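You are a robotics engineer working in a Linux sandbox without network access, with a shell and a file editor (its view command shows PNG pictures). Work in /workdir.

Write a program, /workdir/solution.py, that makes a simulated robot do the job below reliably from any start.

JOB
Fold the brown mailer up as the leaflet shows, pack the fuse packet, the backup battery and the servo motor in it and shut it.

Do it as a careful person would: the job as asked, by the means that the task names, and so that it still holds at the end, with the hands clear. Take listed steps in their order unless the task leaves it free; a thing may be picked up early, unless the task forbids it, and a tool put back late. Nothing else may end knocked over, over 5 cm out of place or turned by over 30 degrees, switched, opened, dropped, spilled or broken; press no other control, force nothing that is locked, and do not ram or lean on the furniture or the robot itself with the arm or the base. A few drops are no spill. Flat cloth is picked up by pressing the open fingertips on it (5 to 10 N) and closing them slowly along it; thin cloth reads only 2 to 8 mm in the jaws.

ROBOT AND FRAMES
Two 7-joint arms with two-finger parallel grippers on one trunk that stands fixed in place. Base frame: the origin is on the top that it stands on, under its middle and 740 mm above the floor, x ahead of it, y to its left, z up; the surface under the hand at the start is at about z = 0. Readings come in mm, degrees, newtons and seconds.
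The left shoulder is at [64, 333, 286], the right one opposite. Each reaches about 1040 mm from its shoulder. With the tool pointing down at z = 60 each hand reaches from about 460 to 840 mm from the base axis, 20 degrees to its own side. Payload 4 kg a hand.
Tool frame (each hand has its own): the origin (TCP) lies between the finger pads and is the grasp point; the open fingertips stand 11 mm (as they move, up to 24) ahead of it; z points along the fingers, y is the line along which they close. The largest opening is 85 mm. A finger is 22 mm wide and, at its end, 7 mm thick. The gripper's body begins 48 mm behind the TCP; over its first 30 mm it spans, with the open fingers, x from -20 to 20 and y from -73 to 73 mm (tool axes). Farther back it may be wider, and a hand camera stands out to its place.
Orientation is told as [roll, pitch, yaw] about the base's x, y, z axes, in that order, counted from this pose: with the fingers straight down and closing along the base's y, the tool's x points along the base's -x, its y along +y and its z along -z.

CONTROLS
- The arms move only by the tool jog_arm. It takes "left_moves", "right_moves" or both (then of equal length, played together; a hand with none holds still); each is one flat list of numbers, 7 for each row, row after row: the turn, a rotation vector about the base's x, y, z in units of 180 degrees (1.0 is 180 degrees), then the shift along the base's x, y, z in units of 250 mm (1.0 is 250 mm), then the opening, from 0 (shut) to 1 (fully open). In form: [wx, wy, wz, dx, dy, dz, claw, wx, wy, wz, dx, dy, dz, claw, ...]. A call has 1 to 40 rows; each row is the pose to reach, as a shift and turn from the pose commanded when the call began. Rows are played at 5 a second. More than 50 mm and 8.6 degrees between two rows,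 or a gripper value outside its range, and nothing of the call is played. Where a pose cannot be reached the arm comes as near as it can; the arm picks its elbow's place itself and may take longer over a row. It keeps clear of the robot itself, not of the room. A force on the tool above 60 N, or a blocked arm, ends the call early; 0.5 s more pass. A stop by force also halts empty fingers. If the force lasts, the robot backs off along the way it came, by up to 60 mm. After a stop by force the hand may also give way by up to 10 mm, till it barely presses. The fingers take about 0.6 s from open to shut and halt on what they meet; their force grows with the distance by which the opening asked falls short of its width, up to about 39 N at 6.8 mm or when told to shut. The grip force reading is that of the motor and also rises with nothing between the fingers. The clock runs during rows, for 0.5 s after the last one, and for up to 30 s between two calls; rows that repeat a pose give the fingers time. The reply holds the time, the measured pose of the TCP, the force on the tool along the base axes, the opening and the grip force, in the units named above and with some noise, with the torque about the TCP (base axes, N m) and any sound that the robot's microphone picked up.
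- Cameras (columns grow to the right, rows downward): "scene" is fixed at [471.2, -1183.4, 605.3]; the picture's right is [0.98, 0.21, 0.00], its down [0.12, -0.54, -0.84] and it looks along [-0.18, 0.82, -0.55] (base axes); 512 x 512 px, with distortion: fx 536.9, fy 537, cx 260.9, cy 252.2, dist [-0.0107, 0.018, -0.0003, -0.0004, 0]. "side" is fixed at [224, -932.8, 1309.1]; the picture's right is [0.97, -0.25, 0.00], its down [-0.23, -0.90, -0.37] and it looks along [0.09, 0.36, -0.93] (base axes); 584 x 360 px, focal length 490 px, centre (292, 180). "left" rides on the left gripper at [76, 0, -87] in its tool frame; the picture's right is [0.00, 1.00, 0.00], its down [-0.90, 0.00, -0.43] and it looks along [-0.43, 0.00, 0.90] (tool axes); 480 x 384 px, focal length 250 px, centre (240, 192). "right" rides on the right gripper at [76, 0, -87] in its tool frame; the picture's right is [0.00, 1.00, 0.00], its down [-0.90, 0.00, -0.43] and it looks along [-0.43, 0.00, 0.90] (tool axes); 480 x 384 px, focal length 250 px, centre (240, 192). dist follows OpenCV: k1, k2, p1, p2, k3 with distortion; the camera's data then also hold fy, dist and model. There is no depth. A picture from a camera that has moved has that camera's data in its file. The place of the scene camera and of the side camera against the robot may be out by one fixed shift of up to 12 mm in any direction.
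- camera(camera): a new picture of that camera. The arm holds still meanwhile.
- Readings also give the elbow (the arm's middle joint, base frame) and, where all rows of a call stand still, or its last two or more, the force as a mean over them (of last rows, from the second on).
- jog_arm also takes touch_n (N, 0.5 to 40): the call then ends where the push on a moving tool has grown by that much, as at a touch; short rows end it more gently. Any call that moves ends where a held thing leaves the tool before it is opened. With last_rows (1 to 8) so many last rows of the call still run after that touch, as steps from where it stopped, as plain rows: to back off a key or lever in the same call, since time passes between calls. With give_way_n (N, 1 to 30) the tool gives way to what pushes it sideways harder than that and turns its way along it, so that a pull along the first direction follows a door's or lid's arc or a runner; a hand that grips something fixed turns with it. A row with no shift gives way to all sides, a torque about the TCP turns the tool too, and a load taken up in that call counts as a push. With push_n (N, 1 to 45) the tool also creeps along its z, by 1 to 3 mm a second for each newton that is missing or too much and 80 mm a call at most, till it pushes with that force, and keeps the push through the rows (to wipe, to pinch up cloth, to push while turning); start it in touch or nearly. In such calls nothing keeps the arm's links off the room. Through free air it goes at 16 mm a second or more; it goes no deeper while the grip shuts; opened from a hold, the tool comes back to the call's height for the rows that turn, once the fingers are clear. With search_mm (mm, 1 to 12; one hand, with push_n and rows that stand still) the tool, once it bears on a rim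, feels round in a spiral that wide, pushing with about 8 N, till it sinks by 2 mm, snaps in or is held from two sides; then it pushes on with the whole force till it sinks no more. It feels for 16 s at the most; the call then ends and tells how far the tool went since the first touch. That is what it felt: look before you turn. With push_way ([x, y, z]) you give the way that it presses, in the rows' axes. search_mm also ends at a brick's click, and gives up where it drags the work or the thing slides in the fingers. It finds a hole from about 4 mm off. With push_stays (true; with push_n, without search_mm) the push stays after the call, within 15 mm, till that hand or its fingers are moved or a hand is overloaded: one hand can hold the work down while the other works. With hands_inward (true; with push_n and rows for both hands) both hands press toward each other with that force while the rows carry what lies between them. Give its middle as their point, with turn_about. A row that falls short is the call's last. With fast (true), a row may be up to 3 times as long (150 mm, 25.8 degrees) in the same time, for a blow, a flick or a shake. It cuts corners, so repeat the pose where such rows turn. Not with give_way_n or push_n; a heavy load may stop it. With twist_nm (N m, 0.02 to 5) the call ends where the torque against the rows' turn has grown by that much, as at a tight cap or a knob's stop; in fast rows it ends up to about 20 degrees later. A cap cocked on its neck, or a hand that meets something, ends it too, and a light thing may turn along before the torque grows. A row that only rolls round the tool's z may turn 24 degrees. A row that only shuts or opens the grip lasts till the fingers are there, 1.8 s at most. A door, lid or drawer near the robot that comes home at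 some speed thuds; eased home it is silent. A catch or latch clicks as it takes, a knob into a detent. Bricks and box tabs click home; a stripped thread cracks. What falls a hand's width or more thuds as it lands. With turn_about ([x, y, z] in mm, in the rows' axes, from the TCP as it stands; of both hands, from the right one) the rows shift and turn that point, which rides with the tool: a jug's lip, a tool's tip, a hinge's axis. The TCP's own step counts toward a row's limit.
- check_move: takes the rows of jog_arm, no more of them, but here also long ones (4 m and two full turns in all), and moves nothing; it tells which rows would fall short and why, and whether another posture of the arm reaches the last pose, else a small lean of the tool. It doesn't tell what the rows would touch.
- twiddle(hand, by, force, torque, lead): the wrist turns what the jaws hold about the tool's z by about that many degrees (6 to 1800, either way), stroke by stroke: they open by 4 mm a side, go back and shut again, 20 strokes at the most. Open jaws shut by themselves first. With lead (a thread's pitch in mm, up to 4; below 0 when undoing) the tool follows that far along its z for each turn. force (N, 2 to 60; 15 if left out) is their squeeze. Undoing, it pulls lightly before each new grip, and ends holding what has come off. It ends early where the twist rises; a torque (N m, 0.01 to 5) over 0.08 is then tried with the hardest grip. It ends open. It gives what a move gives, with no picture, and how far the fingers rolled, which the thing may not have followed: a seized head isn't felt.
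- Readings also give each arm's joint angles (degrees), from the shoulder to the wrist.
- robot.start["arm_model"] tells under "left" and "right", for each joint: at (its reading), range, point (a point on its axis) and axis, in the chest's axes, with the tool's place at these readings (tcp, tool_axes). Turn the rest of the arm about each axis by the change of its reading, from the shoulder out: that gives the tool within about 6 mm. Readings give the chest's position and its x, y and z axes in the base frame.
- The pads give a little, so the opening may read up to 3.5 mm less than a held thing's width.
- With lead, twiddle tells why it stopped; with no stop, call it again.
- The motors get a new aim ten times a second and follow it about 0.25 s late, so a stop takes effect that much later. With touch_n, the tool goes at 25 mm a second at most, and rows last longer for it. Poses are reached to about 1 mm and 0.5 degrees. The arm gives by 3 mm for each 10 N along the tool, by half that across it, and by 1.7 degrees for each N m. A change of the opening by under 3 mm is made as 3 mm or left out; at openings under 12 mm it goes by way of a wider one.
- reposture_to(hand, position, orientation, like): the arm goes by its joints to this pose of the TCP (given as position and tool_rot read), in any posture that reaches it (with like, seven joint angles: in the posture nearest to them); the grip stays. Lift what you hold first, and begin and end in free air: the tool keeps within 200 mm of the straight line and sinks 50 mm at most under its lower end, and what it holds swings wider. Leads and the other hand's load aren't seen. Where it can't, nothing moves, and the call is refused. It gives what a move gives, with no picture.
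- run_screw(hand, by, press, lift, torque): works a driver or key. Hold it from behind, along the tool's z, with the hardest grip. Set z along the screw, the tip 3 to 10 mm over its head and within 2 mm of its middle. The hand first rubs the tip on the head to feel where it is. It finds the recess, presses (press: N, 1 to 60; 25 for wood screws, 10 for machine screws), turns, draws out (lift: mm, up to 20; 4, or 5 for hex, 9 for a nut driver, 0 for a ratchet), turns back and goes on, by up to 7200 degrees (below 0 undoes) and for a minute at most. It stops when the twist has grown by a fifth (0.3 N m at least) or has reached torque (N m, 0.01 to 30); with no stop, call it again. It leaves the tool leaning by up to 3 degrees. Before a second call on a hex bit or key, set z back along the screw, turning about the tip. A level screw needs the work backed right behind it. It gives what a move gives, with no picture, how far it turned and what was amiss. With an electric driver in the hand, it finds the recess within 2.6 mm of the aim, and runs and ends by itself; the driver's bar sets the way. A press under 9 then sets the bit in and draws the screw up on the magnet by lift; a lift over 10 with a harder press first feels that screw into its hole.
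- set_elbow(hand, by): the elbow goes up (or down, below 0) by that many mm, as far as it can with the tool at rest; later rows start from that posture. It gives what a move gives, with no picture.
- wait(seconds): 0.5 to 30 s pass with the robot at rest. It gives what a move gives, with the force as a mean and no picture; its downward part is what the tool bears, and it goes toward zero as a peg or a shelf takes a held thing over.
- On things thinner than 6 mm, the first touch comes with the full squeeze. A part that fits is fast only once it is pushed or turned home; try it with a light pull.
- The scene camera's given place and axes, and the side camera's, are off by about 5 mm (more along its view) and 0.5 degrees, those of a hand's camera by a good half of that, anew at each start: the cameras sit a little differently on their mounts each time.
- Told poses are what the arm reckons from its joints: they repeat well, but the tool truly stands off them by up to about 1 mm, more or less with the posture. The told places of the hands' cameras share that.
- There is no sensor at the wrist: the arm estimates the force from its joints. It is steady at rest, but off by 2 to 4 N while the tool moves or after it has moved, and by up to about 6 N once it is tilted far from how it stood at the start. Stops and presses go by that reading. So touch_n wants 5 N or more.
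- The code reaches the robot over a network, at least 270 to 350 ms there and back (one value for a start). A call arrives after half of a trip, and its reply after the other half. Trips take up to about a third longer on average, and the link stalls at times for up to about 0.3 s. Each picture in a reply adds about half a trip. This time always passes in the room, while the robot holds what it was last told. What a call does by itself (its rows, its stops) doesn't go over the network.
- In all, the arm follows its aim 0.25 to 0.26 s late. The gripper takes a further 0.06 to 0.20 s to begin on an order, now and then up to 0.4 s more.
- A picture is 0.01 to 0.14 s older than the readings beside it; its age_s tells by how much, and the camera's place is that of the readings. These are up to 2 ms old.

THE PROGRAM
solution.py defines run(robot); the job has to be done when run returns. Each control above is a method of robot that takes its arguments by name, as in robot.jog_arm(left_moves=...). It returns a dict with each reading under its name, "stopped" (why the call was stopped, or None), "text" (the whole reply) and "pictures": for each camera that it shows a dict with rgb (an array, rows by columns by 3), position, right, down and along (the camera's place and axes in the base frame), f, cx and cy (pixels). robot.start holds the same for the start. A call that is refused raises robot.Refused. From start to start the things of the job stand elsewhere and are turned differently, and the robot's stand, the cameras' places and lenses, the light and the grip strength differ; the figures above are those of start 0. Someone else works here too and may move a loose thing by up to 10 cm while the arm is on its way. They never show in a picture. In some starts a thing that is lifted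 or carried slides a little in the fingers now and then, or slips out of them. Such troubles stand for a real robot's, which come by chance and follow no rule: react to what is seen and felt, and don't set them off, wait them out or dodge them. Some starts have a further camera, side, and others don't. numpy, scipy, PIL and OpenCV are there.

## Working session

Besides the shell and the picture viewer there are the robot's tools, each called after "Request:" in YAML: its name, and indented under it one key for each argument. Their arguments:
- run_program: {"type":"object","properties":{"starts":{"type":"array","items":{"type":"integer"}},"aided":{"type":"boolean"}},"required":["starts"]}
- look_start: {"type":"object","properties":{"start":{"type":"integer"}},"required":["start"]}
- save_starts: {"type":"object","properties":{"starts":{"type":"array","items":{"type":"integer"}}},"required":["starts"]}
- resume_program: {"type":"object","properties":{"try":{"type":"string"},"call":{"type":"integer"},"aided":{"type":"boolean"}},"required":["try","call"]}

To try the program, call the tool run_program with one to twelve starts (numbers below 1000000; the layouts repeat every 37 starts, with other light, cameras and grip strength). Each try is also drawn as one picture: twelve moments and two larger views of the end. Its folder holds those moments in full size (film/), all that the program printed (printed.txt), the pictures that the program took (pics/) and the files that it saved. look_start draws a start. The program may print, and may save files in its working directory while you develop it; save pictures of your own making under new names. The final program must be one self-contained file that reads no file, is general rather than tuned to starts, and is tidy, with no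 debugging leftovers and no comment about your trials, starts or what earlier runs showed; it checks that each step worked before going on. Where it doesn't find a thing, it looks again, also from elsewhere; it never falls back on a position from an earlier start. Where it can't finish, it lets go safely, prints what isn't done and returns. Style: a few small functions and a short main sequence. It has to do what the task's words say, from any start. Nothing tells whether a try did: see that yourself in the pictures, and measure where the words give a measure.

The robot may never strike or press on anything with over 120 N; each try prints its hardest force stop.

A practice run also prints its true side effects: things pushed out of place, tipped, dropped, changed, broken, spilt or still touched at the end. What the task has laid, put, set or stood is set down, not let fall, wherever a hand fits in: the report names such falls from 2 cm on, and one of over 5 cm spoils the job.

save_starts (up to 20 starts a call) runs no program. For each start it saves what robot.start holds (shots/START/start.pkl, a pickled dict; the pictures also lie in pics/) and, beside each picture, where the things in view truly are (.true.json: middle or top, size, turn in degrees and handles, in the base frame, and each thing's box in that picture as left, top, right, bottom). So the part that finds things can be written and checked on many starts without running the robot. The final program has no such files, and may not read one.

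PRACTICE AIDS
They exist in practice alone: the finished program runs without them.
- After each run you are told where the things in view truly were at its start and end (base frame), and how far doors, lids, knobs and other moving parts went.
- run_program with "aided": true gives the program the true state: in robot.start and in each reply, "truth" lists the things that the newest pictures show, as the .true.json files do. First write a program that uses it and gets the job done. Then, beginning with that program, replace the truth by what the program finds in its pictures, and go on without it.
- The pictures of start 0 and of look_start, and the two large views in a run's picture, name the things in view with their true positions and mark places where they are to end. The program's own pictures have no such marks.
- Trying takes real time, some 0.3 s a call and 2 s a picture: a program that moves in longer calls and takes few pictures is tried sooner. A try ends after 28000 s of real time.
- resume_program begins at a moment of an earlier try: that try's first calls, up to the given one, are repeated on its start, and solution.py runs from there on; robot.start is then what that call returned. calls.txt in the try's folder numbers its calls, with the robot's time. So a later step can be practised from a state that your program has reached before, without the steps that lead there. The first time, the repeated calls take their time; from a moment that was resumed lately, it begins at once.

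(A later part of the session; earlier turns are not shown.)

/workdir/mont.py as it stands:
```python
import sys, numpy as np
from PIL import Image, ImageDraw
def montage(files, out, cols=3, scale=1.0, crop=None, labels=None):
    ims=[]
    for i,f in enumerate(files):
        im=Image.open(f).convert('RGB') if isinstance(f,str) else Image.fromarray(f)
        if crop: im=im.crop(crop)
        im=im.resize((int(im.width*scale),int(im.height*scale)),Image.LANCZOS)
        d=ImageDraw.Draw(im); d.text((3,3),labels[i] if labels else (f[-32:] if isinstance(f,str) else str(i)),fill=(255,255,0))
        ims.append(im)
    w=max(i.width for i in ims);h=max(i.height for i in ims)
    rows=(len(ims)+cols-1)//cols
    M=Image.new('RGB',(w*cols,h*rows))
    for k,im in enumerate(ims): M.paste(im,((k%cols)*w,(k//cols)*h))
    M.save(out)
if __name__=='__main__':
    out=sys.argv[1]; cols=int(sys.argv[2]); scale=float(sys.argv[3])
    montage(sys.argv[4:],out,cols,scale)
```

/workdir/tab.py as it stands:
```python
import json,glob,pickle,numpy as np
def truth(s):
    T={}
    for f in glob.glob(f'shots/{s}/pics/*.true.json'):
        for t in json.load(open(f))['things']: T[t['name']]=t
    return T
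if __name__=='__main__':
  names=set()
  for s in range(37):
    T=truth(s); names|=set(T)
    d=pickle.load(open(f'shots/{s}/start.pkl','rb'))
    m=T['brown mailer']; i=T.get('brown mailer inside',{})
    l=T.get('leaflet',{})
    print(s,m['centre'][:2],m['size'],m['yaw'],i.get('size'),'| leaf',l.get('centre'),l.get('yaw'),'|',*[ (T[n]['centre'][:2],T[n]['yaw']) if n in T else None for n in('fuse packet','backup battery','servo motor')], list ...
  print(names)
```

```bash
cd /workdir; cat > geo.py <<'EOF'
from tab import *
from collections import defaultdict
G=defaultdict(lambda: defaultdict(list))
for s in range(37):
    T=truth(s); m=T['brown mailer']; c=np.array(m['centre']); a=np.radians(m['yaw'])
    R=np.array([[np.cos(a),np.sin(a),0],[-np.sin(a),np.cos(a),0],[0,0,1]])
    c=c*[1,1,0]
    for n,t in T.items():
        if n.startswith('brown mailer '):
            for k in('centre','pivot','top'):
                if k in t: G[n][k].append(R@(np.array(t[k])-c))
            if 'handles' in t: G[n]['h'].append(R@(np.array(t['handles'][0])-c))
            if 'axis' in t: G[n]['axis'].append(R@np.array(t['axis']))
            if 'shut_open' in t: G[n]['so'].append(t['shut_open']+[t['now']])
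for n in sorted(G):
    print(n[13:],{k:(np.round(np.mean(v,0),1).tolist(),round(float(np.std(v,0).max()),1),len(v)) for k,v in G[n].items()})
for s in (0,1,2,3):
    T=truth(s)
    print([ (n,T[n]['size']) for n in('fuse packet','backup battery','servo motor')])
EOF
python3 geo.py
python3 mont.py v/a.png 2 4 <(true) 2>/dev/null; python3 - <<'EOF'
from mont import *
montage(['shots/8/pics/000_scene.png'],'v/a.png',1,5,crop=(290,70,512,290))
EOF
```

```text
back wall {'centre': ([-0.1, 89.3, 2.0], 0.7, 22), 'pivot': ([-0.2, 57.5, 2.0], 0.5, 22), 'axis': ([1.0, -0.0, 0.0], 0.0, 22), 'so': ([90.0, 0.0, 0.0], 0.0, 22)}
front wall {'centre': ([-0.1, -88.6, 2.0], 0.7, 26), 'pivot': ([-0.1, -57.5, 2.0], 0.5, 26), 'axis': ([-1.0, -0.0, 0.0], 0.0, 26), 'so': ([90.0, 0.0, 0.0], 0.0, 26)}
inside {'top': ([-0.1, 4.1, 3.0], 0.4, 37)}
left back ear {'centre': ([-120.5, 87.4, 2.0], 0.8, 7), 'pivot': ([-95.3, 89.4, 2.0], 0.6, 7), 'h': ([-140.7, 83.4, 2.0], 0.8, 7), 'axis': ([-0.0, 1.0, 0.0], 0.0, 7), 'so': ([90.0, 0.0, 0.0], 0.0, 7)}
left front ear {'centre': ([-120.3, -87.7, 2.0], 0.6, 7), 'pivot': ([-94.7, -89.8, 2.0], 0.6, 7), 'h': ([-140.4, -84.0, 2.0], 0.7, 7), 'axis': ([-0.0, 1.0, 0.0], 0.0, 7), 'so': ([90.0, 0.0, 0.0], 0.0, 7)}
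left inner wall {'centre': ([-199.3, -0.4, 2.0], 0.9, 5), 'pivot': ([-168.4, -0.4, 2.0], 0.9, 5), 'h': ([-222.8, -0.5, 2.0], 1.0, 5), 'axis': ([-0.0, 1.0, 0.0], 0.0, 5), 'so': ([90.0, 0.0, 0.0], 0.0, 5)}
left lid wing {'centre': ([-110.4, 177.0, 2.0], 0.8, 15), 'pivot': ([-87.0, 174.9, 2.0], 0.7, 15), 'h': ([-133.0, 188.6, 2.0], 0.8, 15), 'axis': ([0.0, 1.0, 0.0], 0.0, 15), 'so': ([90.0, 0.0, 0.0], 0.0, 15)}
left outer wall {'centre': ([-130.0, -0.5, 2.0], 0.4, 6), 'pivot': ([-98.6, -0.5, 2.0], 0.4, 6), 'axis': ([-0.0, 1.0, 0.0], 0.0, 6), 'so': ([90.0, 0.0, 0.0], 0.0, 6)}
left wall top {'centre': ([-165.1, -0.5, 2.0], 0.6, 5), 'pivot': ([-161.5, -0.6, 2.0], 0.9, 5), 'axis': ([-0.0, 1.0, 0.0], 0.0, 5), 'so': ([90.0, 0.0, 0.0], 0.0, 5)}
lid {'centre': ([0.0, 176.6, 2.0], 1.0, 26), 'pivot': ([-0.0, 120.5, 2.0], 0.7, 26), 'axis': ([1.0, -0.0, 0.0], 0.0, 26), 'so': ([90.0, 0.0, 0.0], 0.0, 26)}
right back ear {'centre': ([120.4, 87.9, 2.0], 0.6, 30), 'pivot': ([94.8, 89.9, 2.0], 0.6, 30), 'h': ([140.3, 83.8, 2.0], 0.7, 30), 'axis': ([-0.0, -1.0, 0.0], 0.0, 30), 'so': ([90.0, 0.0, 0.0], 0.0, 30)}
right front ear {'centre': ([120.4, -87.5, 2.0], 0.7, 33), 'pivot': ([94.9, -89.7, 2.0], 0.6, 33), 'h': ([140.4, -83.6, 2.0], 0.7, 33), 'axis': ([0.0, -1.0, 0.0], 0.0, 33), 'so': ([90.0, 0.0, 0.0], 0.0, 33)}
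right inner wall {'centre': ([199.0, 0.1, 2.0], 0.9, 34), 'pivot': ([167.9, 0.1, 2.0], 0.8, 34), 'h': ([222.3, 0.1, 2.0], 1.1, 34), 'axis': ([-0.0, -1.0, 0.0], 0.0, 34), 'so': ([90.0, 0.0, 0.0], 0.0, 34)}
right lid wing {'centre': ([110.2, 177.0, 2.0], 1.0, 28), 'pivot': ([86.9, 175.0, 2.0], 0.9, 28), 'h': ([132.9, 188.6, 2.0], 1.1, 28), 'axis': ([-0.0, -1.0, 0.0], 0.0, 28), 'so': ([90.0, 0.0, 0.0], 0.0, 28)}
right outer wall {'centre': ([129.9, 0.1, 2.0], 0.6, 34), 'pivot': ([98.2, 0.0, 2.0], 0.6, 34), 'axis': ([0.0, -1.0, 0.0], 0.0, 34), 'so': ([90.0, 0.0, 0.0], 0.0, 34)}
right wall top {'centre': ([164.8, 0.1, 2.0], 0.8, 35), 'pivot': ([161.3, 0.2, 2.0], 0.8, 35), 'axis': ([-0.0, -1.0, 0.0], 0.0, 35), 'so': ([90.0, 0.0, 0.0], 0.0, 35)}
tuck flap {'centre': ([0.3, 260.2, 2.0], 1.3, 25), 'pivot': ([0.4, 232.1, 2.0], 1.1, 25), 'h': ([0.3, 280.4, 2.0], 1.1, 25), 'axis': ([1.0, -0.0, 0.0], 0.0, 25), 'so': ([90.0, 0.0, 0.0], 0.0, 25)}
[('fuse packet', [62.0, 36.0, 17.0]), ('backup battery', [52.0, 33.0, 17.0]), ('servo motor', [54.0, 41.0, 18.0])]
[('fuse packet', [62.0, 36.0, 17.0]), ('backup battery', [52.0, 33.0, 17.0]), ('servo motor', [54.0, 41.0, 18.0])]
[('fuse packet', [62.0, 36.0, 17.0]), ('backup battery', [52.0, 33.0, 17.0]), ('servo motor', [54.0, 41.0, 18.0])]
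[('fuse packet', [62.0, 36.0, 17.0]), ('backup battery', [52.0, 33.0, 17.0]), ('servo motor', [54.0, 41.0, 18.0])]
```

View /workdir/v/a.png

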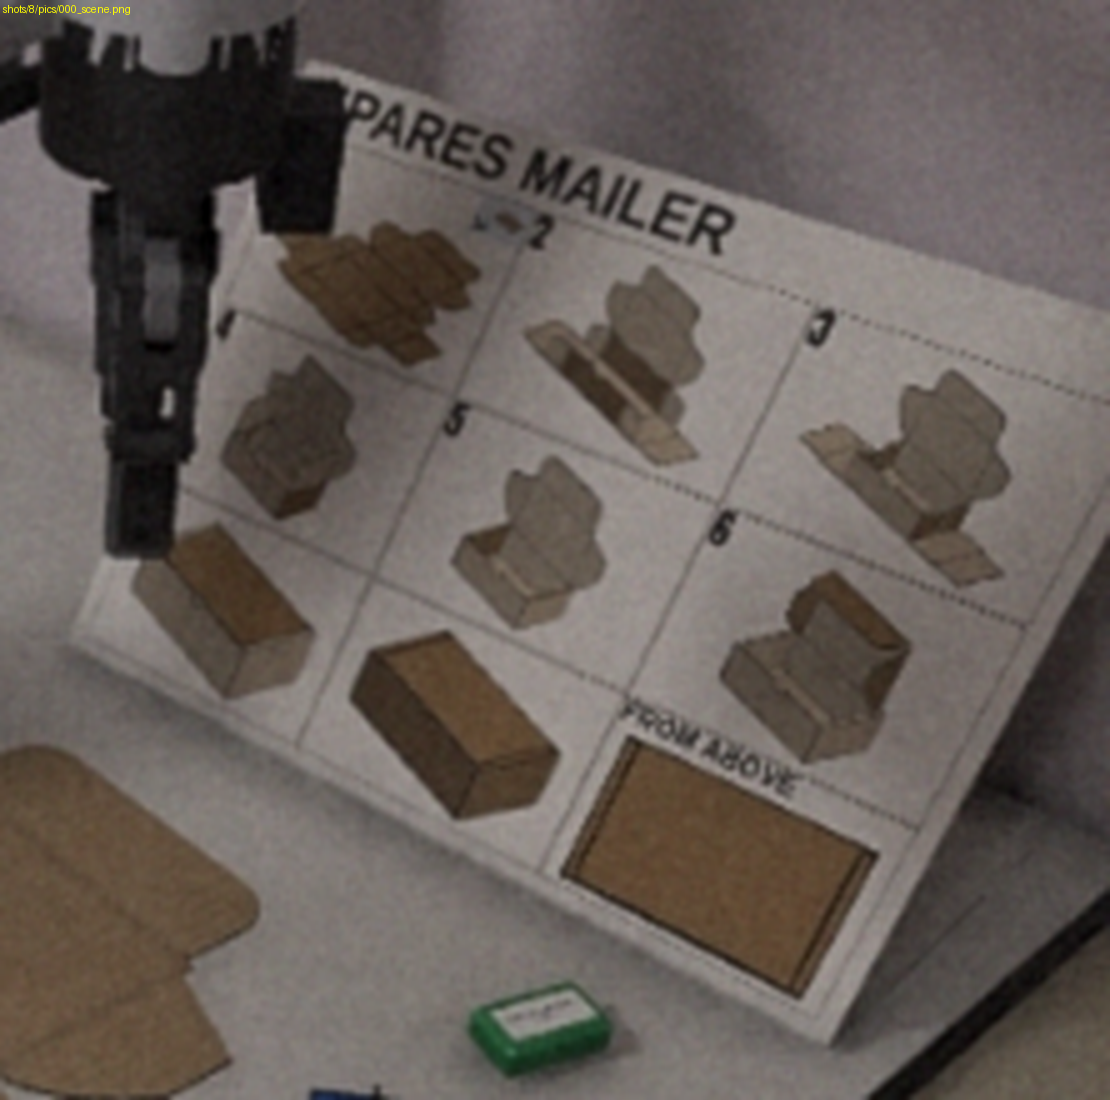

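```bash
cd /workdir; cat > lib.py <<'EOF'
import numpy as np, pickle, time
from scipy.spatial.transform import Rotation as Rot
np.set_printoptions(precision=1, suppress=True, linewidth=200)
R0 = np.diag([-1., 1., -1.])
def unit(v):
    v = np.asarray(v, float); return v / np.linalg.norm(v)
def rot(axis, deg):
    return Rot.from_rotvec(unit(axis) * np.radians(deg)).as_matrix()
def rot_of(rpy):
    return Rot.from_euler('xyz', rpy, degrees=True).as_matrix() @ R0
def rpy_of(R):
    return Rot.from_matrix(R @ R0).as_euler('xyz', degrees=True)
def axes(z, x=None, y=None):
    z = unit(z)
    if x is not None:
        x = unit(np.asarray(x, float) - z * np.dot(x, z)); y = np.cross(z, x)
    else:
        y = unit(np.asarray(y, float) - z * np.dot(y, z)); x = np.cross(y, z)
    return np.column_stack([x, y, z])
class Rig:
    def __init__(s, robot):
        s.robot = robot; s.last = robot.start; s.cmd = {}; s.n = 0
        for h in ('left', 'right'):
            s.cmd[h] = (s.pos(h), s.R(h), min(1., s.last[h + '_finger_gap'] / 85.))
    def pos(s, h): return np.array(s.last[h + '_position'], float)
    def R(s, h): return rot_of(s.last[h + '_tool_rot'])
    def F(s, h): return np.array(s.last[h + '_ft_force'], float)
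    def q(s, h): return np.array(s.last[h + '_joint angles'], float)
    def sync(s, h): s.cmd[h] = (s.pos(h), s.R(h), s.cmd[h][2])
    def fill(s, h, path):
        out = []; cur = s.cmd[h]
        for w in path:
            w = tuple(w) + (None,) * (3 - len(w))
            cur = tuple(c if x is None else x for c, x in zip(cur, w)); cur = (np.array(cur[0], float),) + cur[1:]
            out.append(cur)
        return out
    def move(s, left=None, right=None, step=40., turn=7.5, hold=0, quiet=False, **opt):
        paths = {h: s.fill(h, p) for h, p in (('left', left), ('right', right)) if p is not None}
        rows = {h: [] for h in paths}
        prev = {h: s.cmd[h] for h in paths}
        for i in range(max(len(p) for p in paths.values())):
            nxt = {h: p[min(i, len(p) - 1)] for h, p in paths.items()}
            rv = {h: Rot.from_matrix(nxt[h][1] @ prev[h][1].T).as_rotvec() for h in paths}
            n = max(max(np.linalg.norm(nxt[h][0] - prev[h][0]) / step, np.degrees(np.linalg.norm(rv[h])) / turn) for h in paths)
            n = max(1, int(np.ceil(n)))
            for h in paths:
                for k in range(1, n + 1):
                    t = k / n
                    rows[h].append((prev[h][0] + t * (nxt[h][0] - prev[h][0]), Rot.from_rotvec(rv[h] * t).as_matrix() @ prev[h][1], prev[h][2] + t * (nxt[h][2] - prev[h][2])))
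            prev = nxt
        for h in paths: rows[h] += [rows[h][-1]] * hold
        N = len(next(iter(rows.values())))
        for a in range(0, N, 40):
            args = {}
            for h in paths:
                p0, Rc, _ = s.cmd[h]; flat = []
                for p, R, c in rows[h][a:a + 40]:
                    flat += list(Rot.from_matrix(R @ Rc.T).as_rotvec() / np.pi) + list((p - p0) / 250.) + [float(np.clip(c, 0, 1))]
                args[h + '_moves'] = [float(x) for x in flat]
            s.last = s.robot.jog_arm(**args, **opt)
            for h in paths: s.cmd[h] = rows[h][a:a + 40][-1]
            if s.last['stopped'] or 'push_n' in opt or 'give_way_n' in opt:
                for h in paths: s.sync(h)
            if not quiet:
                for h in paths:
                    print(f"  t={s.last['clock']:.1f} {h} err", s.pos(h) - rows[h][a:a + 40][-1][0], 'pos', s.pos(h), 'F', s.F(h), 'gap', s.last[h + '_finger_gap'], 'q', np.round(s.q(h)).astype(int), s.last['stopped'] or '', s.extra())
            if s.last['stopped']: break
        return s.last
    def extra(s):
        known = ('clock', 'left_', 'right_', 'chest')
        return ' | '.join(l for l in s.last['text'].split('\n') if not l.startswith(known))
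    def look(s, cam, name=None):
        s.last = s.robot.camera(camera=cam)
        pic = s.last['pictures'][cam]
        if name: pickle.dump(pic, open(name + '.pkl', 'wb'))
        return pic
def things(reply):
    t = reply.get('truth')
    if isinstance(t, dict): t = t.get('things', t)
    return {x['name']: x for x in (t or [])}
def hinges(reply):
    return {n[13:]: x['now'] for n, x in sorted(things(reply).items()) if n.startswith('brown mailer ') and 'now' in x}
EOF
cat > e1.py <<'EOF'
def run(robot):
    g = Rig(robot)
    print(type(robot.start.get('truth')), str(robot.start.get('truth'))[:300])
    print([a for a in dir(robot) if not a.startswith('_')])
    T = things(robot.start); m = T['brown mailer']
    # leaflet
    n = np.array([.707, .707, 0])
    R = axes(n * .9 + [0, 0, -.45] , x=[0, 0, 1])
    r = g.move(right=[([380, -380, 330],)])
    print(r['text'], list(r['pictures']))
    g.look('right', 'top1')
    R = rot([0, 0, 1], 45) @ rot([0, 1, 0], -10) @ R0
    g.move(left=[([250, 100, 400],)])
    g.move(right=[([450, -270, 290], R)])
    g.look('right', 'leaf1')
    g.move(right=[([470, -290, 200], R)])
    g.look('right', 'leaf2')
    R = rot([0, 0, 1], 25) @ rot([0, 1, 0], 25.5) @ R0
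    for i, (u, v) in enumerate([(0, 60), (130, -30), (-100, -30), (60, 170)]):
        c = np.array(m['centre']) + rot([0, 0, 1], m['yaw']) @ [u, v, 0] + [0, 0, 330 if i == 0 else 200]
        g.move(right=[(c - R @ [76, 0, -87], R)])
        g.look('right', 'top%d' % (i + 2))
    print(hinges(g.last))
    g.look('scene')
EOF
cat lib.py e1.py > solution.py
```

```text
(no output)
```

Request:
run_program:
  starts: [0]
  aided: true

```text
start 0: the program ran to its end; ended at 25 s after 16 calls; force stops 0; side effects: none; picture: runs/003_start0/film.png
truly, at the start (base frame, mm): brown mailer middle [321.0, -348.0, 2.0], turned 25.0 degrees; fuse packet middle [529.0, -576.0, 9.0], turned 109.0 degrees; brown mailer inside top [319.0, -344.0, 3.0], turned 25.0 degrees; backup battery middle [571.0, -485.0, 9.0], turned -31.0 degrees; servo motor middle [368.0, -654.0, 9.0], turned 173.0 degrees; brown mailer right lid wing middle [346.0, -141.0, 2.0], turned to 0.0 degrees (shut 90.0, open 0.0); leaflet middle [593.0, -135.0, 133.0], turned -45.0 degrees; brown mailer right back ear middle [393.0, -217.0, 2.0], turned to 0.0 degrees (shut 90.0, open 0.0); brown mailer tuck flap middle [211.0, -112.0, 2.0], turned to -0.0 degrees (shut 90.0, open 0.0); brown mailer lid middle [246.0, -188.0, 2.0], turned to -0.0 degrees (shut 90.0, open 0.0); brown mailer front wall middle [359.0, -428.0, 2.0], turned to 0.0 degrees (shut 90.0, open 0.0); brown mailer left front ear middle [249.0, -478.0, 2.0], turned to -0.0 degrees (shut 90.0, open 0.0); pink cloth middle [146.0, -24.0, 17.0], its own corners [[87.0, -79.0, 1.0], [165.0, -61.0, 1.0], [229.0, 74.0, 1.0], [116.0, 59.0, 6.0]], 26% lying open; brown mailer back wall middle [283.0, -267.0,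 2.0], turned to -0.0 degrees (shut 90.0, open 0.0); brown mailer right front ear middle [467.0, -376.0, 2.0], turned to -0.0 degrees (shut 90.0, open 0.0); brown mailer right wall top middle [470.0, -278.0, 2.0], turned to 0.0 degrees (shut 90.0, open 0.0)
truly, at the end (base frame, mm): brown mailer middle [321.0, -348.0, 2.0], turned 25.0 degrees; fuse packet middle [529.0, -576.0, 9.0], turned 109.0 degrees; brown mailer inside top [319.0, -344.0, 3.0], turned 25.0 degrees; backup battery middle [571.0, -485.0, 9.0], turned -31.0 degrees; servo motor middle [368.0, -654.0, 9.0], turned 173.0 degrees; brown mailer right lid wing middle [346.0, -141.0, 2.0], turned to 0.0 degrees (shut 90.0, open 0.0); brown mailer right back ear middle [393.0, -217.0, 2.0], turned to 0.0 degrees (shut 90.0, open 0.0); brown mailer lid middle [246.0, -188.0, 2.0], turned to -0.0 degrees (shut 90.0, open 0.0); brown mailer back wall middle [283.0, -267.0, 2.0], turned to -0.0 degrees (shut 90.0, open 0.0); brown mailer tuck flap middle [211.0, -112.0, 2.0], turned to -0.0 degrees (shut 90.0, open 0.0); brown mailer right outer wall middle [439.0, -293.0, 2.0], turned to -0.0 degrees (shut 90.0, open 0.0); brown mailer right wall top middle [470.0, -278.0, 2.0], turned to 0.0 degrees (shut 90.0, open 0.0); brown mailer right inner wall middle [501.0, -264.0, 2.0], turned to 0.0 degrees (shut 90.0, open 0.0); brown mailer left lid wing middle [146.0, -234.0, 2.0], turned to 0.0 degrees (shut 90.0, open 0.0); pink cloth middle [146.0, -24.0, 17.0], its own corners [[87.0, -79.0, 1.0], [165.0, -61.0, 1.0], [229.0, 74.0, 1.0], [116.0, 59.0, 6.0]], 26% lying open; brown mailer left back ear middle [175.0, -320.0, 2.0], turned to 0.0 degrees (shut 90.0, open 0.0)
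truly, parts that move: brown mailer right lid wing turns from 90 (shut) to 0 (open) degrees: 0 at the start, 0 to 0 on the way, 0 at the end; brown mailer right back ear turns from 90 (shut) to 0 (open) degrees: 0 at the start, 0 to 0 on the way, 0 at the end; brown mailer tuck flap turns from 90 (shut) to 0 (open) degrees: -0 at the start, -0 to -0 on the way, -0 at the end; brown mailer lid turns from 90 (shut) to 0 (open) degrees: -0 at the start, -0 to -0 on the way, -0 at the end; brown mailer front wall turns from 90 (shut) to 0 (open) degrees: 0 at the start, 0 to 0 on the way, 0 at the end; brown mailer left front ear turns from 90 (shut) to 0 (open) degrees: -0 at the start, -0 to -0 on the way, -0 at the end; brown mailer back wall turns from 90 (shut) to 0 (open) degrees: -0 at the start, -0 to -0 on the way, -0 at the end; brown mailer right front ear turns from 90 (shut) to 0 (open) degrees: -0 at the start, -0 to -0 on the way, -0 at the end
=2.5 right err [ 0.1 -0.3 -0.1] pos [ 380.1 -380.3  329.9] F [ 0.1  0.  -0.4] gap 85.2 q [   6    2   16  100   -1   78 -170]  right joints allow a turn about the tool's z of: [0.0, -340.0]
clock: 2.5
left_position: [368.6, -74.6, 326.0]
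left_tool_rot: [0.0, 0.0, -0.1]
left_ft_force: [0.0, 0.0, 0.0]
left_wrist_torque: [0.0, -0.01, 0.0]
left_finger_gap: 85.2
left_gripper_force: 0.0
left_joint angles: [54.2, 27.6, 3.0, 66.6, -1.4, 85.8, 128.6]
left_elbow: [178.0, 175.0, 659.0]
right_position: [380.1, -380.3, 329.9]
right_tool_rot: [0.0, 0.0, 0.0]
right_ft_force: [0.1, 0.0, -0.4]
right_wrist_torque: [0.07, -0.06, -0.03]
right_finger_gap: 85.2
right_gripper_force: 0.0
right_joint angles: [6.4, 1.9, 16.3, 100.4, -0.6, 77.7, -170.0]
right_elbow: [77.2, -333.8, 706.0]
right joints allow a turn about the tool's z of: [0.0, -340.0]
chest position: [-0.1, 0.1, 285.6]
chest axes: [[1.0, 0.0, 0.0], [0.0, 1.0, 0.0], [0.0, 0.0, 1.0]] []
  t=5.3 left err [-0.2  0.2  0.4] pos [249.8 100.2 400.4] F [0.7 2.1 1.2] gap 85.2 q [ 51  -2   1  92   0  90 130]  left joints allow a turn about the tool's z of: [40.0, -300.0]
  t=7.7 right err [ 0.6 -0.2  0.3] pos [ 450.6 -270.2  290.3] F [ 0.3 -0.9 -2.1] gap 85.2 q [  10    8    8  102   -9   63 -134]  right joints allow a turn about the tool's z of: [40.0, -320.0]
  t=10.5 right err [ 0.1  0.8 -0.1] pos [ 470.1 -289.2  199.9] F [ 0.6 -1.2 -1.9] gap 85.2 q [   7   16    9  110  -13   48 -126]  right joints allow a turn about the tool's z of: [100.0, -360.0]
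  t=13.8 right err [-0.1  0.5 -0.6] pos [ 323.8 -280.   220.2] F [-1.4  0.3 -1.8] gap 85.2 q [  26   20   14  106    1   79 -167]  right joints allow a turn about the tool's z of: [10.0, -360.0]
  t=17.2 right err [0.3 0.4 0.8] pos [ 480.  -306.7   91.6] F [-0.7 -0.1 -1.5] gap 85.2 q [  16   47   14   84   -1   74 -159]  right joints allow a turn about the tool's z of: [70.0, -360.0]
  t=20.6 right err [ 0.6 -0.1 -0.4] pos [ 271.9 -404.4   90.4] F [-0.5  0.7 -1.2] gap 85.2 q [  11   29   19  127    6   47 -153]  right joints allow a turn about the tool's z of: [120.0, -360.0]
  t=24.1 right err [ 0.9 -0.3  0. ] pos [ 332.7 -155.7   90.8] F [-0.4  0.2 -1.3] gap 85.2 q [  50   41   31  104  -20   67 -165]  right joints allow a turn about the tool's z of: [30.0, -360.0]
{'back wall': -0.0, 'left back ear': 0.0, 'left lid wing': 0.0, 'lid': -0.0, 'right back ear': 0.0, 'right inner wall': 0.0, 'right lid wing': 0.0, 'right outer wall': -0.0, 'right wall top': 0.0, 'tuck flap': -0.0}
```

```bash
cd /workdir; ls -R runs/003_start0; head -c 900 runs/003_start0/printed.txt; echo; cut -c1-200 runs/003_start0/calls.txt; P=runs/003_start0/pics; python3 mont.py v/a.png 3 1.3 $P/*right.png
```

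```text
runs/003_start0:
calls.txt
film
film.png
leaf1.pkl
leaf2.pkl
pics
printed.txt
solution.py
top1.pkl
top2.pkl
top3.pkl
top4.pkl
top5.pkl

runs/003_start0/film:
00_0s.png
01_5s.png
02_5s.png
03_11s.png
04_11s.png
05_17s.png
06_17s.png
07_24s.png
08_24s.png
09_25s.png
10_25s.png
11_25s.png

runs/003_start0/pics:
000_left.json
000_left.png
000_right.json
000_right.png
000_scene.json
000_scene.png
000_side.json
000_side.png
002_right.json
002_right.png
006_right.json
006_right.png
009_right.json
009_right.png
011_right.json
011_right.png
014_right.json
014_right.png
016_right.json
016_right.png
019_right.json
019_right.png
020_scene.json
020_scene.png
<class 'list'> [{'name': 'brown mailer', 'centre': [321.0, -348.0, 2.0], 'size': [196.0, 115.0, 3.0], 'yaw': 25.0, 'tilt': 0, 'foot_top_z': [0.0, 3.0]}, {'name': 'fuse packet', 'centre': [529.0, -576.0, 9.0], 'size': [62.0, 36.0, 17.0], 'yaw': 109.0, 'tilt': 0, 'foot_top_z': [0.0, 17.0]}, {'name': 'brown mailer in
['Refused', 'start']
  t=2.5 right err [ 0.1 -0.3 -0.1] pos [ 380.1 -380.3  329.9] F [ 0.1  0.  -0.4] gap 85.2 q [   6    2   16  100   -1   78 -170]  right joints allow a turn about the tool's z of: [0.0, -340.0]
clock: 2.5
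left_position: [368.6, -74.6, 326.0]
left_tool_rot: [0.0, 0.0, -0.1]
left_ft_force: [0.0, 0.0, 0.0]
left_wrist_torque: [0.0, -0.01, 0.0]
left_finger_gap: 85.2
left_gripper_force: 0.0
left_joint angles: [54.2, 27.6, 3.0, 66.6, -1.4, 85.8, 128.6]
left_elbow: [178.0, 175.0, 659.0]
right_position: [380.1, -380.3, 329.9]
right_tool_rot: [0.0, 0.0, 0.0]
right_ft_
1 2.5 s jog_arm
2 2.9 s camera
3 5.3 s jog_arm
4 7.7 s jog_arm
5 8.2 s camera
6 10.5 s jog_arm
7 10.9 s camera
8 13.8 s jog_arm
9 14.2 s camera
10 17.2 s jog_arm
11 17.6 s camera
12 20.6 s jog_arm
13 20.9 s camera
14 24.1 s jog_arm
15 24.5 s camera
16 25.0 s camera
```

View /workdir/v/a.png

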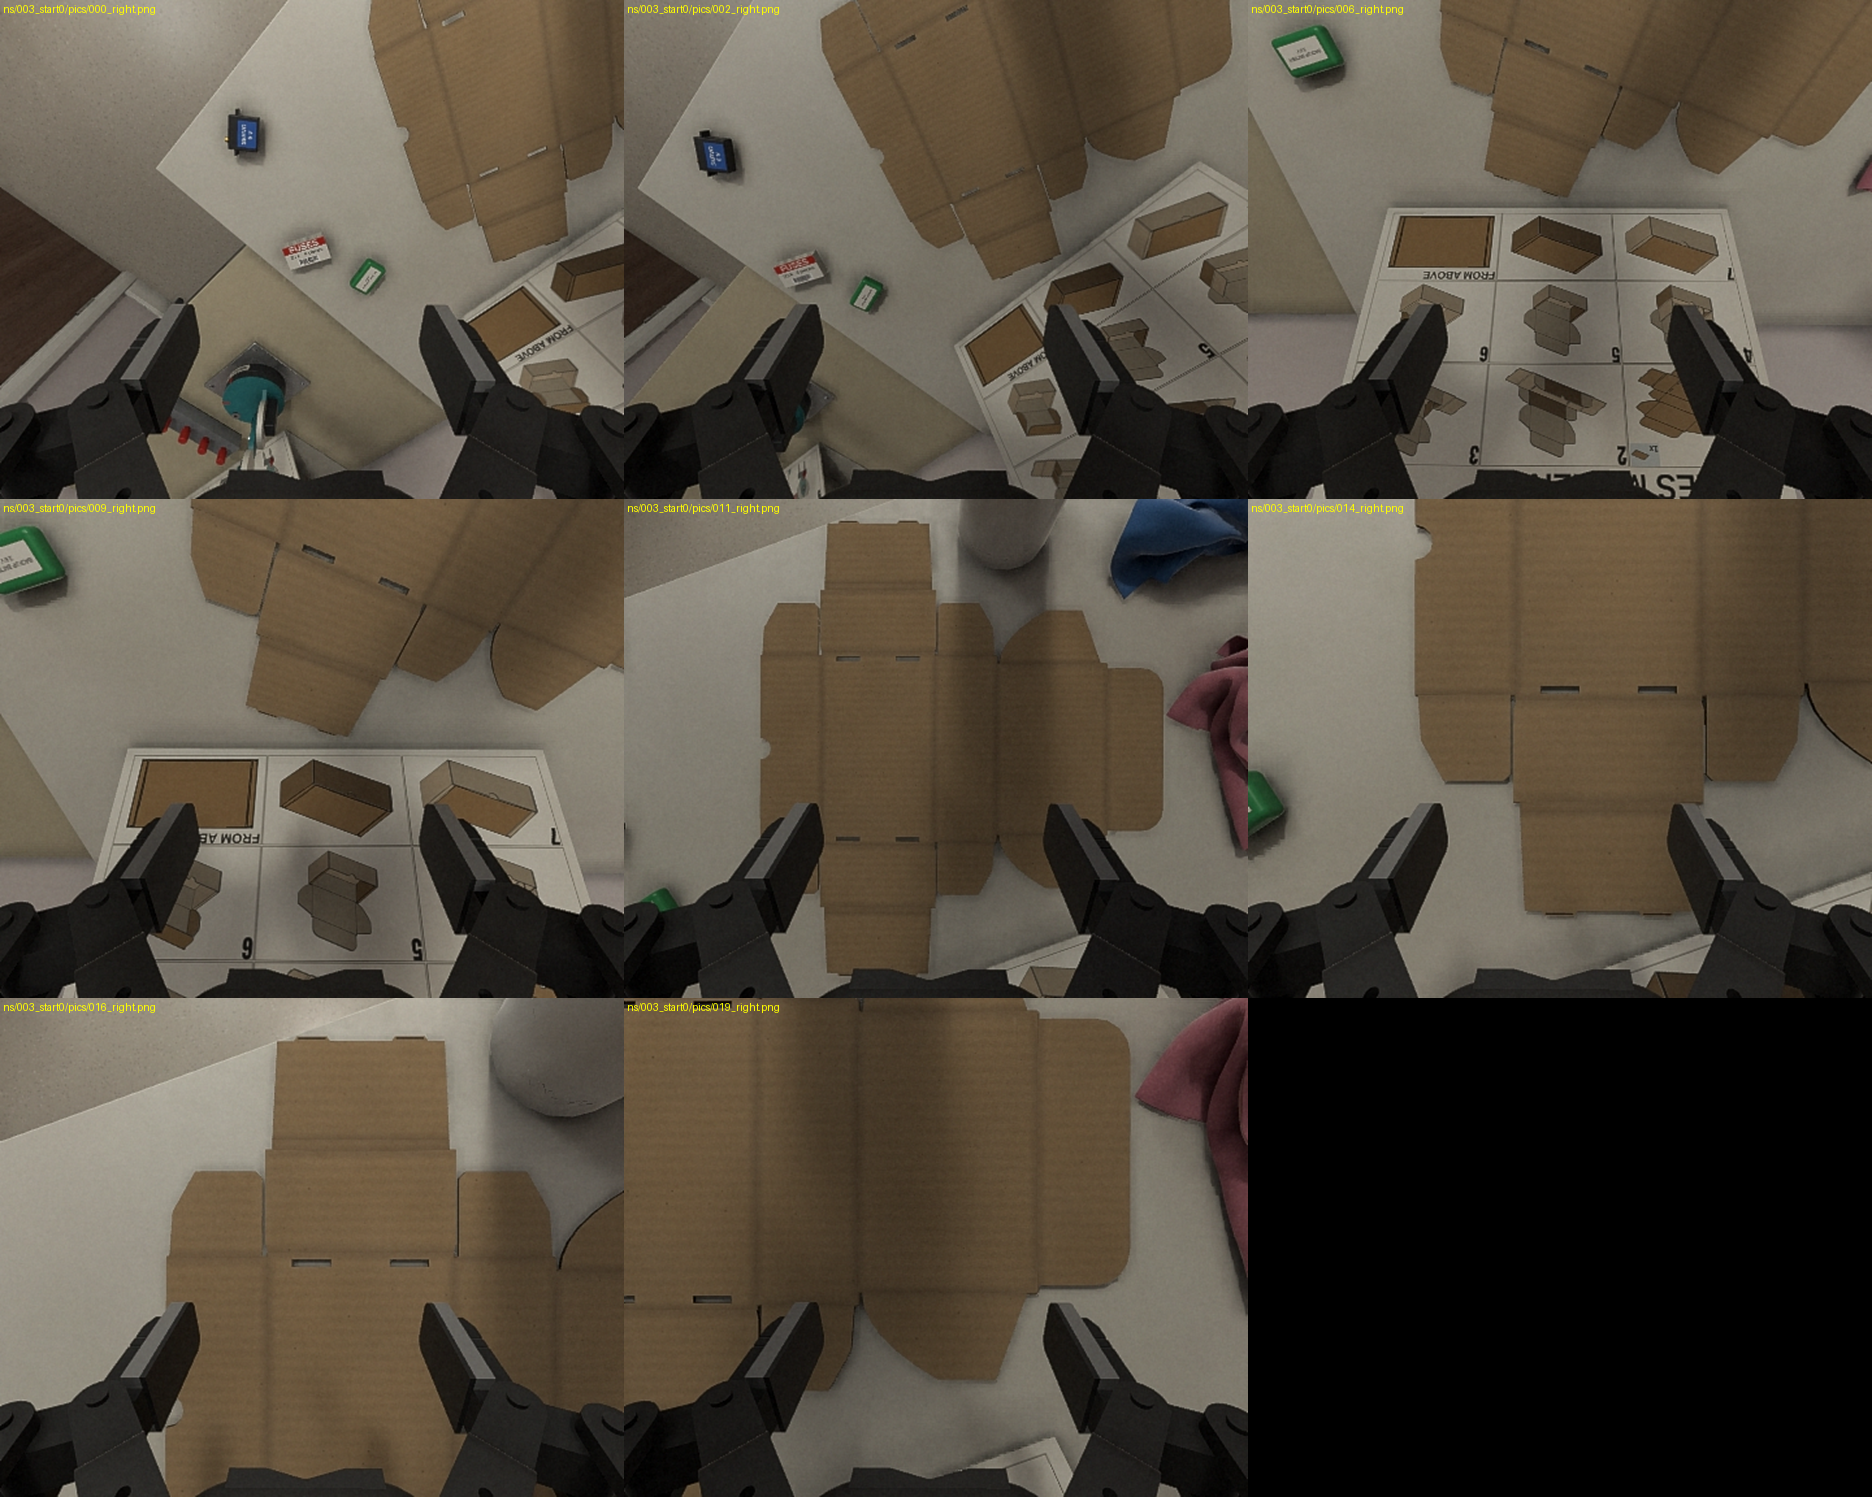

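```bash
cd /workdir; cat > vis.py <<'EOF'
import numpy as np, cv2, pickle, json
def project(pic,P):
    d=np.asarray(P,float)-np.asarray(pic['position'])
    z=d@np.asarray(pic['along']); x=d@np.asarray(pic['right'])/z; y=d@np.asarray(pic['down'])/z
    if 'dist' in pic:
        k1,k2,p1,p2,k3=pic['dist']; r2=x*x+y*y; s=1+k1*r2+k2*r2**2+k3*r2**3
        x,y=x*s+2*p1*x*y+p2*(r2+2*x*x), y*s+p1*(r2+2*y*y)+2*p2*x*y
    u=pic['cx']+pic['f']*x; v=pic['cy']+pic.get('fy',pic['f'])*y
    return np.where(z>1,u,-1e4),np.where(z>1,v,-1e4)
def ortho(pic,c,yaw,ur,vr,res,z=0,off=-0.5):
    us=np.arange(ur[0],ur[1],res); vs=np.arange(vr[1],vr[0],-res)
    U,V=np.meshgrid(us,vs); a=np.radians(yaw)
    P=np.stack([c[0]+U*np.cos(a)-V*np.sin(a),c[1]+U*np.sin(a)+V*np.cos(a),np.full_like(U,z,dtype=float)],-1)
    u,v=project(pic,P)
    return cv2.remap(pic['rgb'],(u+off).astype('f4'),(v+off).astype('f4'),cv2.INTER_CUBIC)
def grid(im,ur,vr,res,step):
    im=im.copy(); o=im.copy()
    for u in range(int(np.ceil(ur[0]/step))*step,ur[1],step):
        x=int(round((u-ur[0])/res)); cv2.line(o,(x,0),(x,im.shape[0]),(0,255,255),1); cv2.putText(im,str(u),(x+2,12),0,.4,(255,255,0))
    for v in range(int(np.ceil(vr[0]/step))*step,vr[1],step):
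        y=int(round((vr[1]-v)/res)); cv2.line(o,(0,y),(im.shape[1],y),(0,255,255),1); cv2.putText(im,str(v),(2,y-2),0,.4,(255,255,0))
    return cv2.addWeighted(im,.75,o,.25,0)
def save(f,im): cv2.imwrite(f,im[...,::-1])
def loadpic(base):
    p=json.load(open(base+'.json')); p['rgb']=cv2.imread(base+'.png')[...,::-1].copy(); return p
EOF
python3 - <<'EOF'
from vis import *
L=lambda n:pickle.load(open(f'runs/003_start0/{n}.pkl','rb'))
c=(321,-348)
a=grid(ortho(L('top3'),c,25,(60,245),(-130,130),.25,3),(60,245),(-130,130),.25,10)
b=grid(ortho(L('top5'),c,25,(-20,165),(50,310),.25,3),(-20,165),(50,310),.25,10)
save('v/a.png',np.hstack([a,b]))
ims=[]
for s in (0,3,17,8):
    d=pickle.load(open(f'shots/{s}/start.pkl','rb'))
    ims.append(grid(ortho(d['pictures']['side'],(0,0),0,(-200,900),(-900,300),1.5),(-200,900),(-900,300),1.5,100))
save('v/b.png',np.vstack([np.hstack(ims[:2]),np.hstack(ims[2:])]))
EOF
```

```text
(no output)
```

View /workdir/v/a.png

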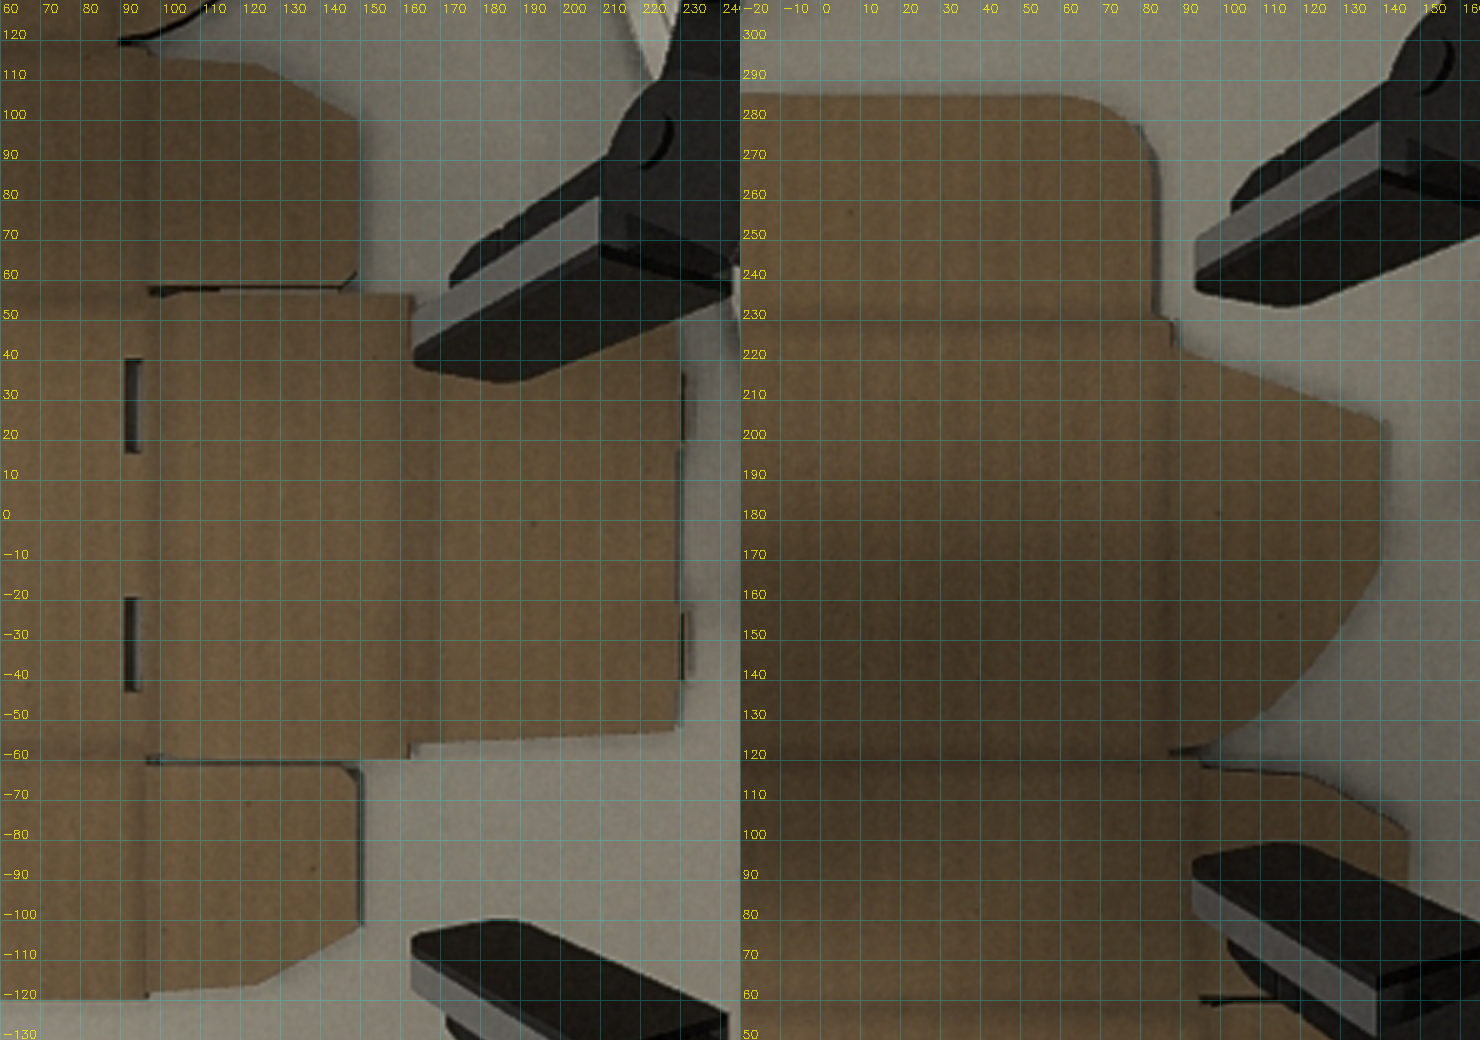

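View /workdir/v/b.png

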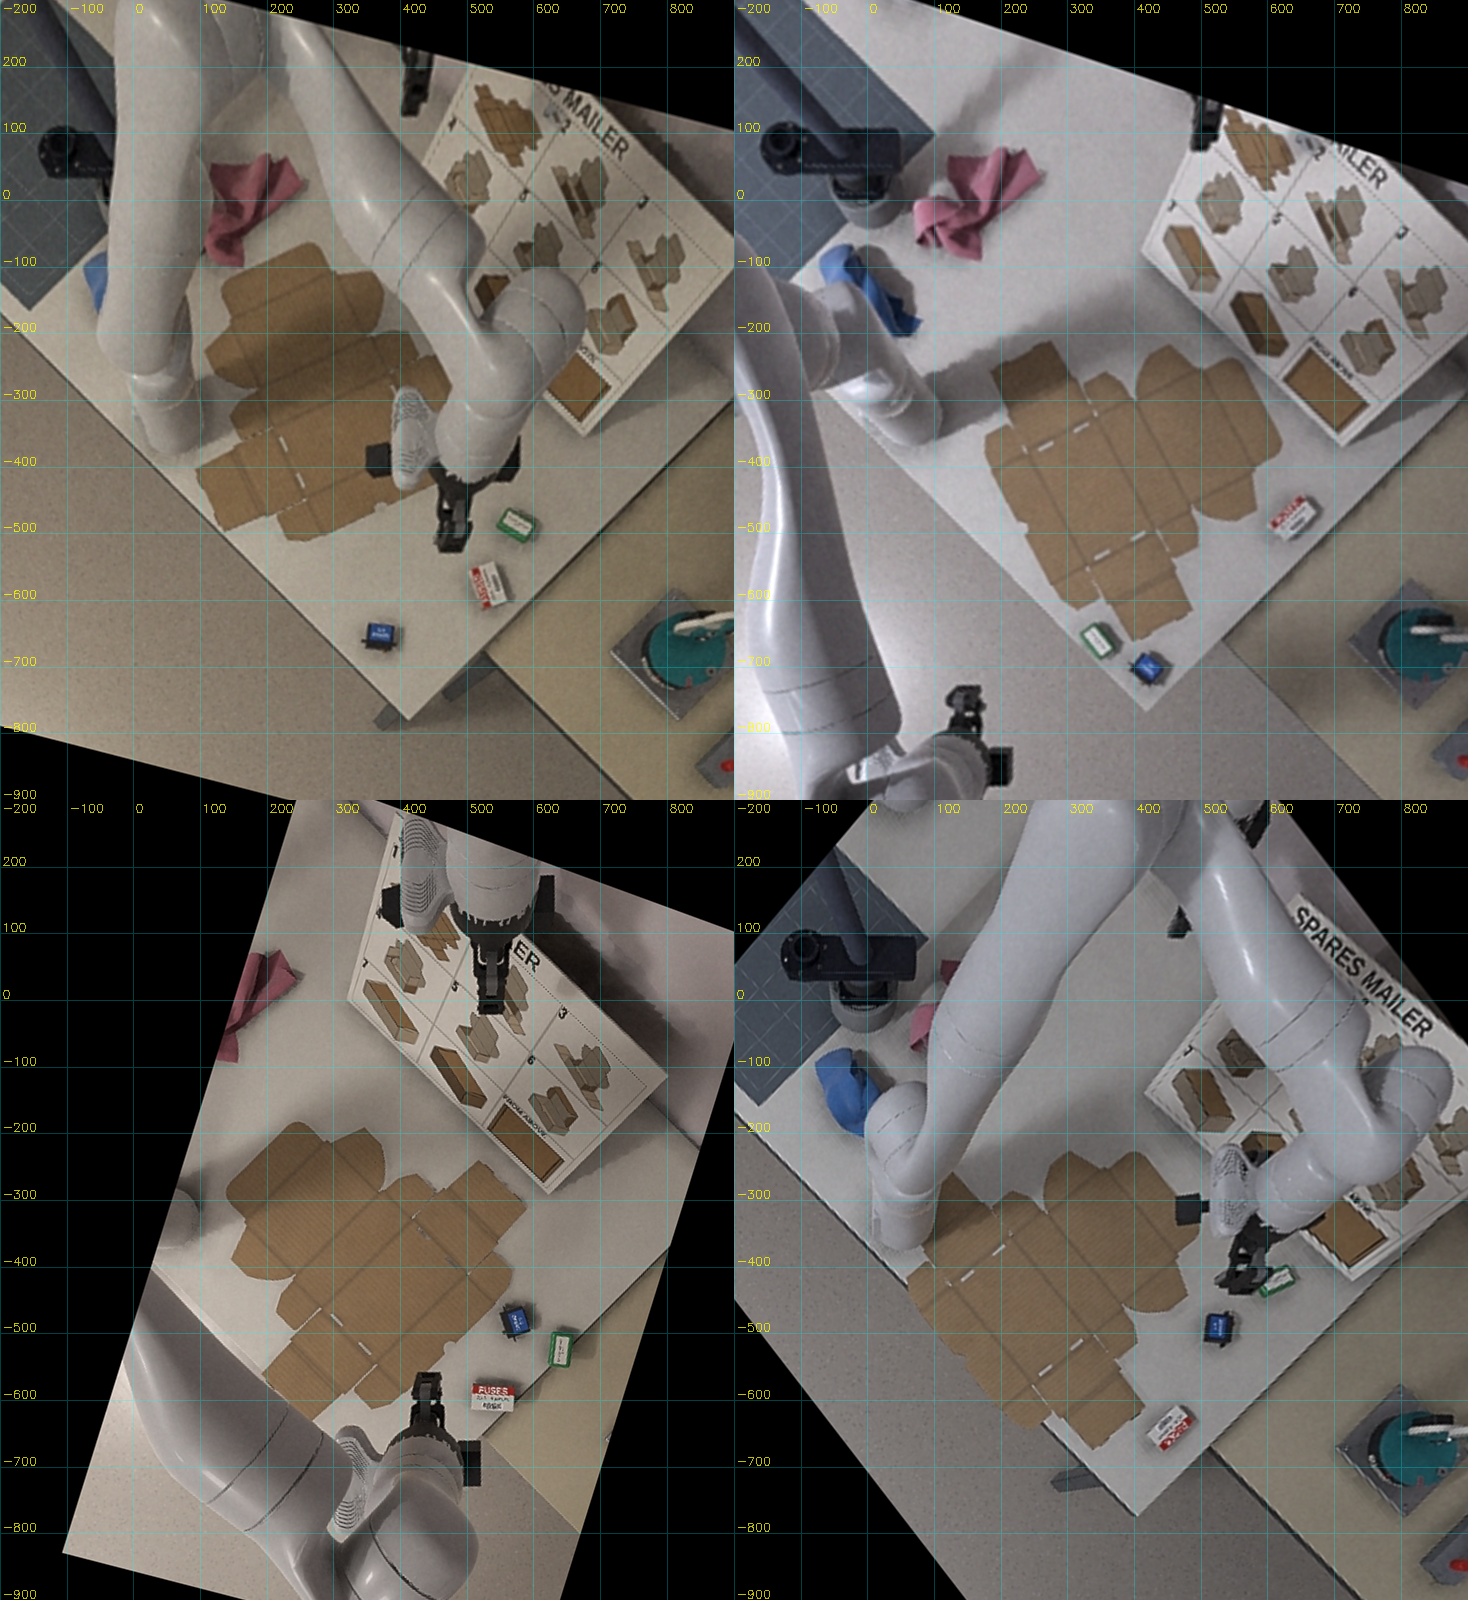

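```bash
cd /workdir; python3 - <<'EOF'
s=open('lib.py').read()
s=s.replace("known = ('clock', 'left_', 'right_', 'chest')","known = ('clock', 'left_', 'right_', 'chest', 'left joints', 'right joints')")
s+='''
class Box:
    def __init__(s, c, yaw):
        s.c = np.array([c[0], c[1], 0.]); s.yaw = yaw; s.R = rot([0, 0, 1], yaw)
    def p(s, u, v, z): return s.c + s.R @ [u, v, z]
    def d(s, u, v, z): return s.R @ [u, v, z]
def true_box(reply):
    m = things(reply)['brown mailer']; return Box(m['centre'], m['yaw'])
def state(g, tag=''):
    m = things(g.last).get('brown mailer', {})
    print('##', tag, m.get('centre'), m.get('yaw'), m.get('tilt'), {k: v for k, v in hinges(g.last).items() if abs(v) > .5})
'''
open('lib.py','w').write(s)
EOF
cat > e2.py <<'EOF'
def run(robot):
    g = Rig(robot); B = true_box(robot.start)
    Z = np.array([0, 0, 1.])
    # left holds
    hold = B.p(20, 30, 3)
    way = unit((hold - [60, 330, 3]))
    RL = axes(way * np.sin(np.radians(35)) - Z * np.cos(np.radians(35)), x=-way)
    pl = hold - RL[:, 2] * 24 + Z * 7
    RR = axes(-Z, x=B.d(-1, 0, 0))
    RR = axes(-Z, x=B.d(0, -1, 0)) if False else RR
    pr = B.p(30, -119.5 - 7 - 5, 24)
    g.move(left=[(pl + Z * 250, RL, 0), (pl + Z * 15,)], right=[(pr + Z * 200, RR, 0), (pr + Z * 15,)])
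    g.move(left=[(pl - Z * 10,)], touch_n=8, step=5)
    g.move(left=[(None,)], hold=6, push_n=20, push_stays=True, push_way=[0, 0, -1])
    g.move(right=[(pr - Z * 10,)], touch_n=6, step=3)
    g.last = robot.wait(seconds=.5); print(g.last['text'])
    g.look('scene'); g.look('left'); g.look('right'); g.look('scene'); state(g)
EOF
cat lib.py e2.py > solution.py
```

```text
(no output)
```

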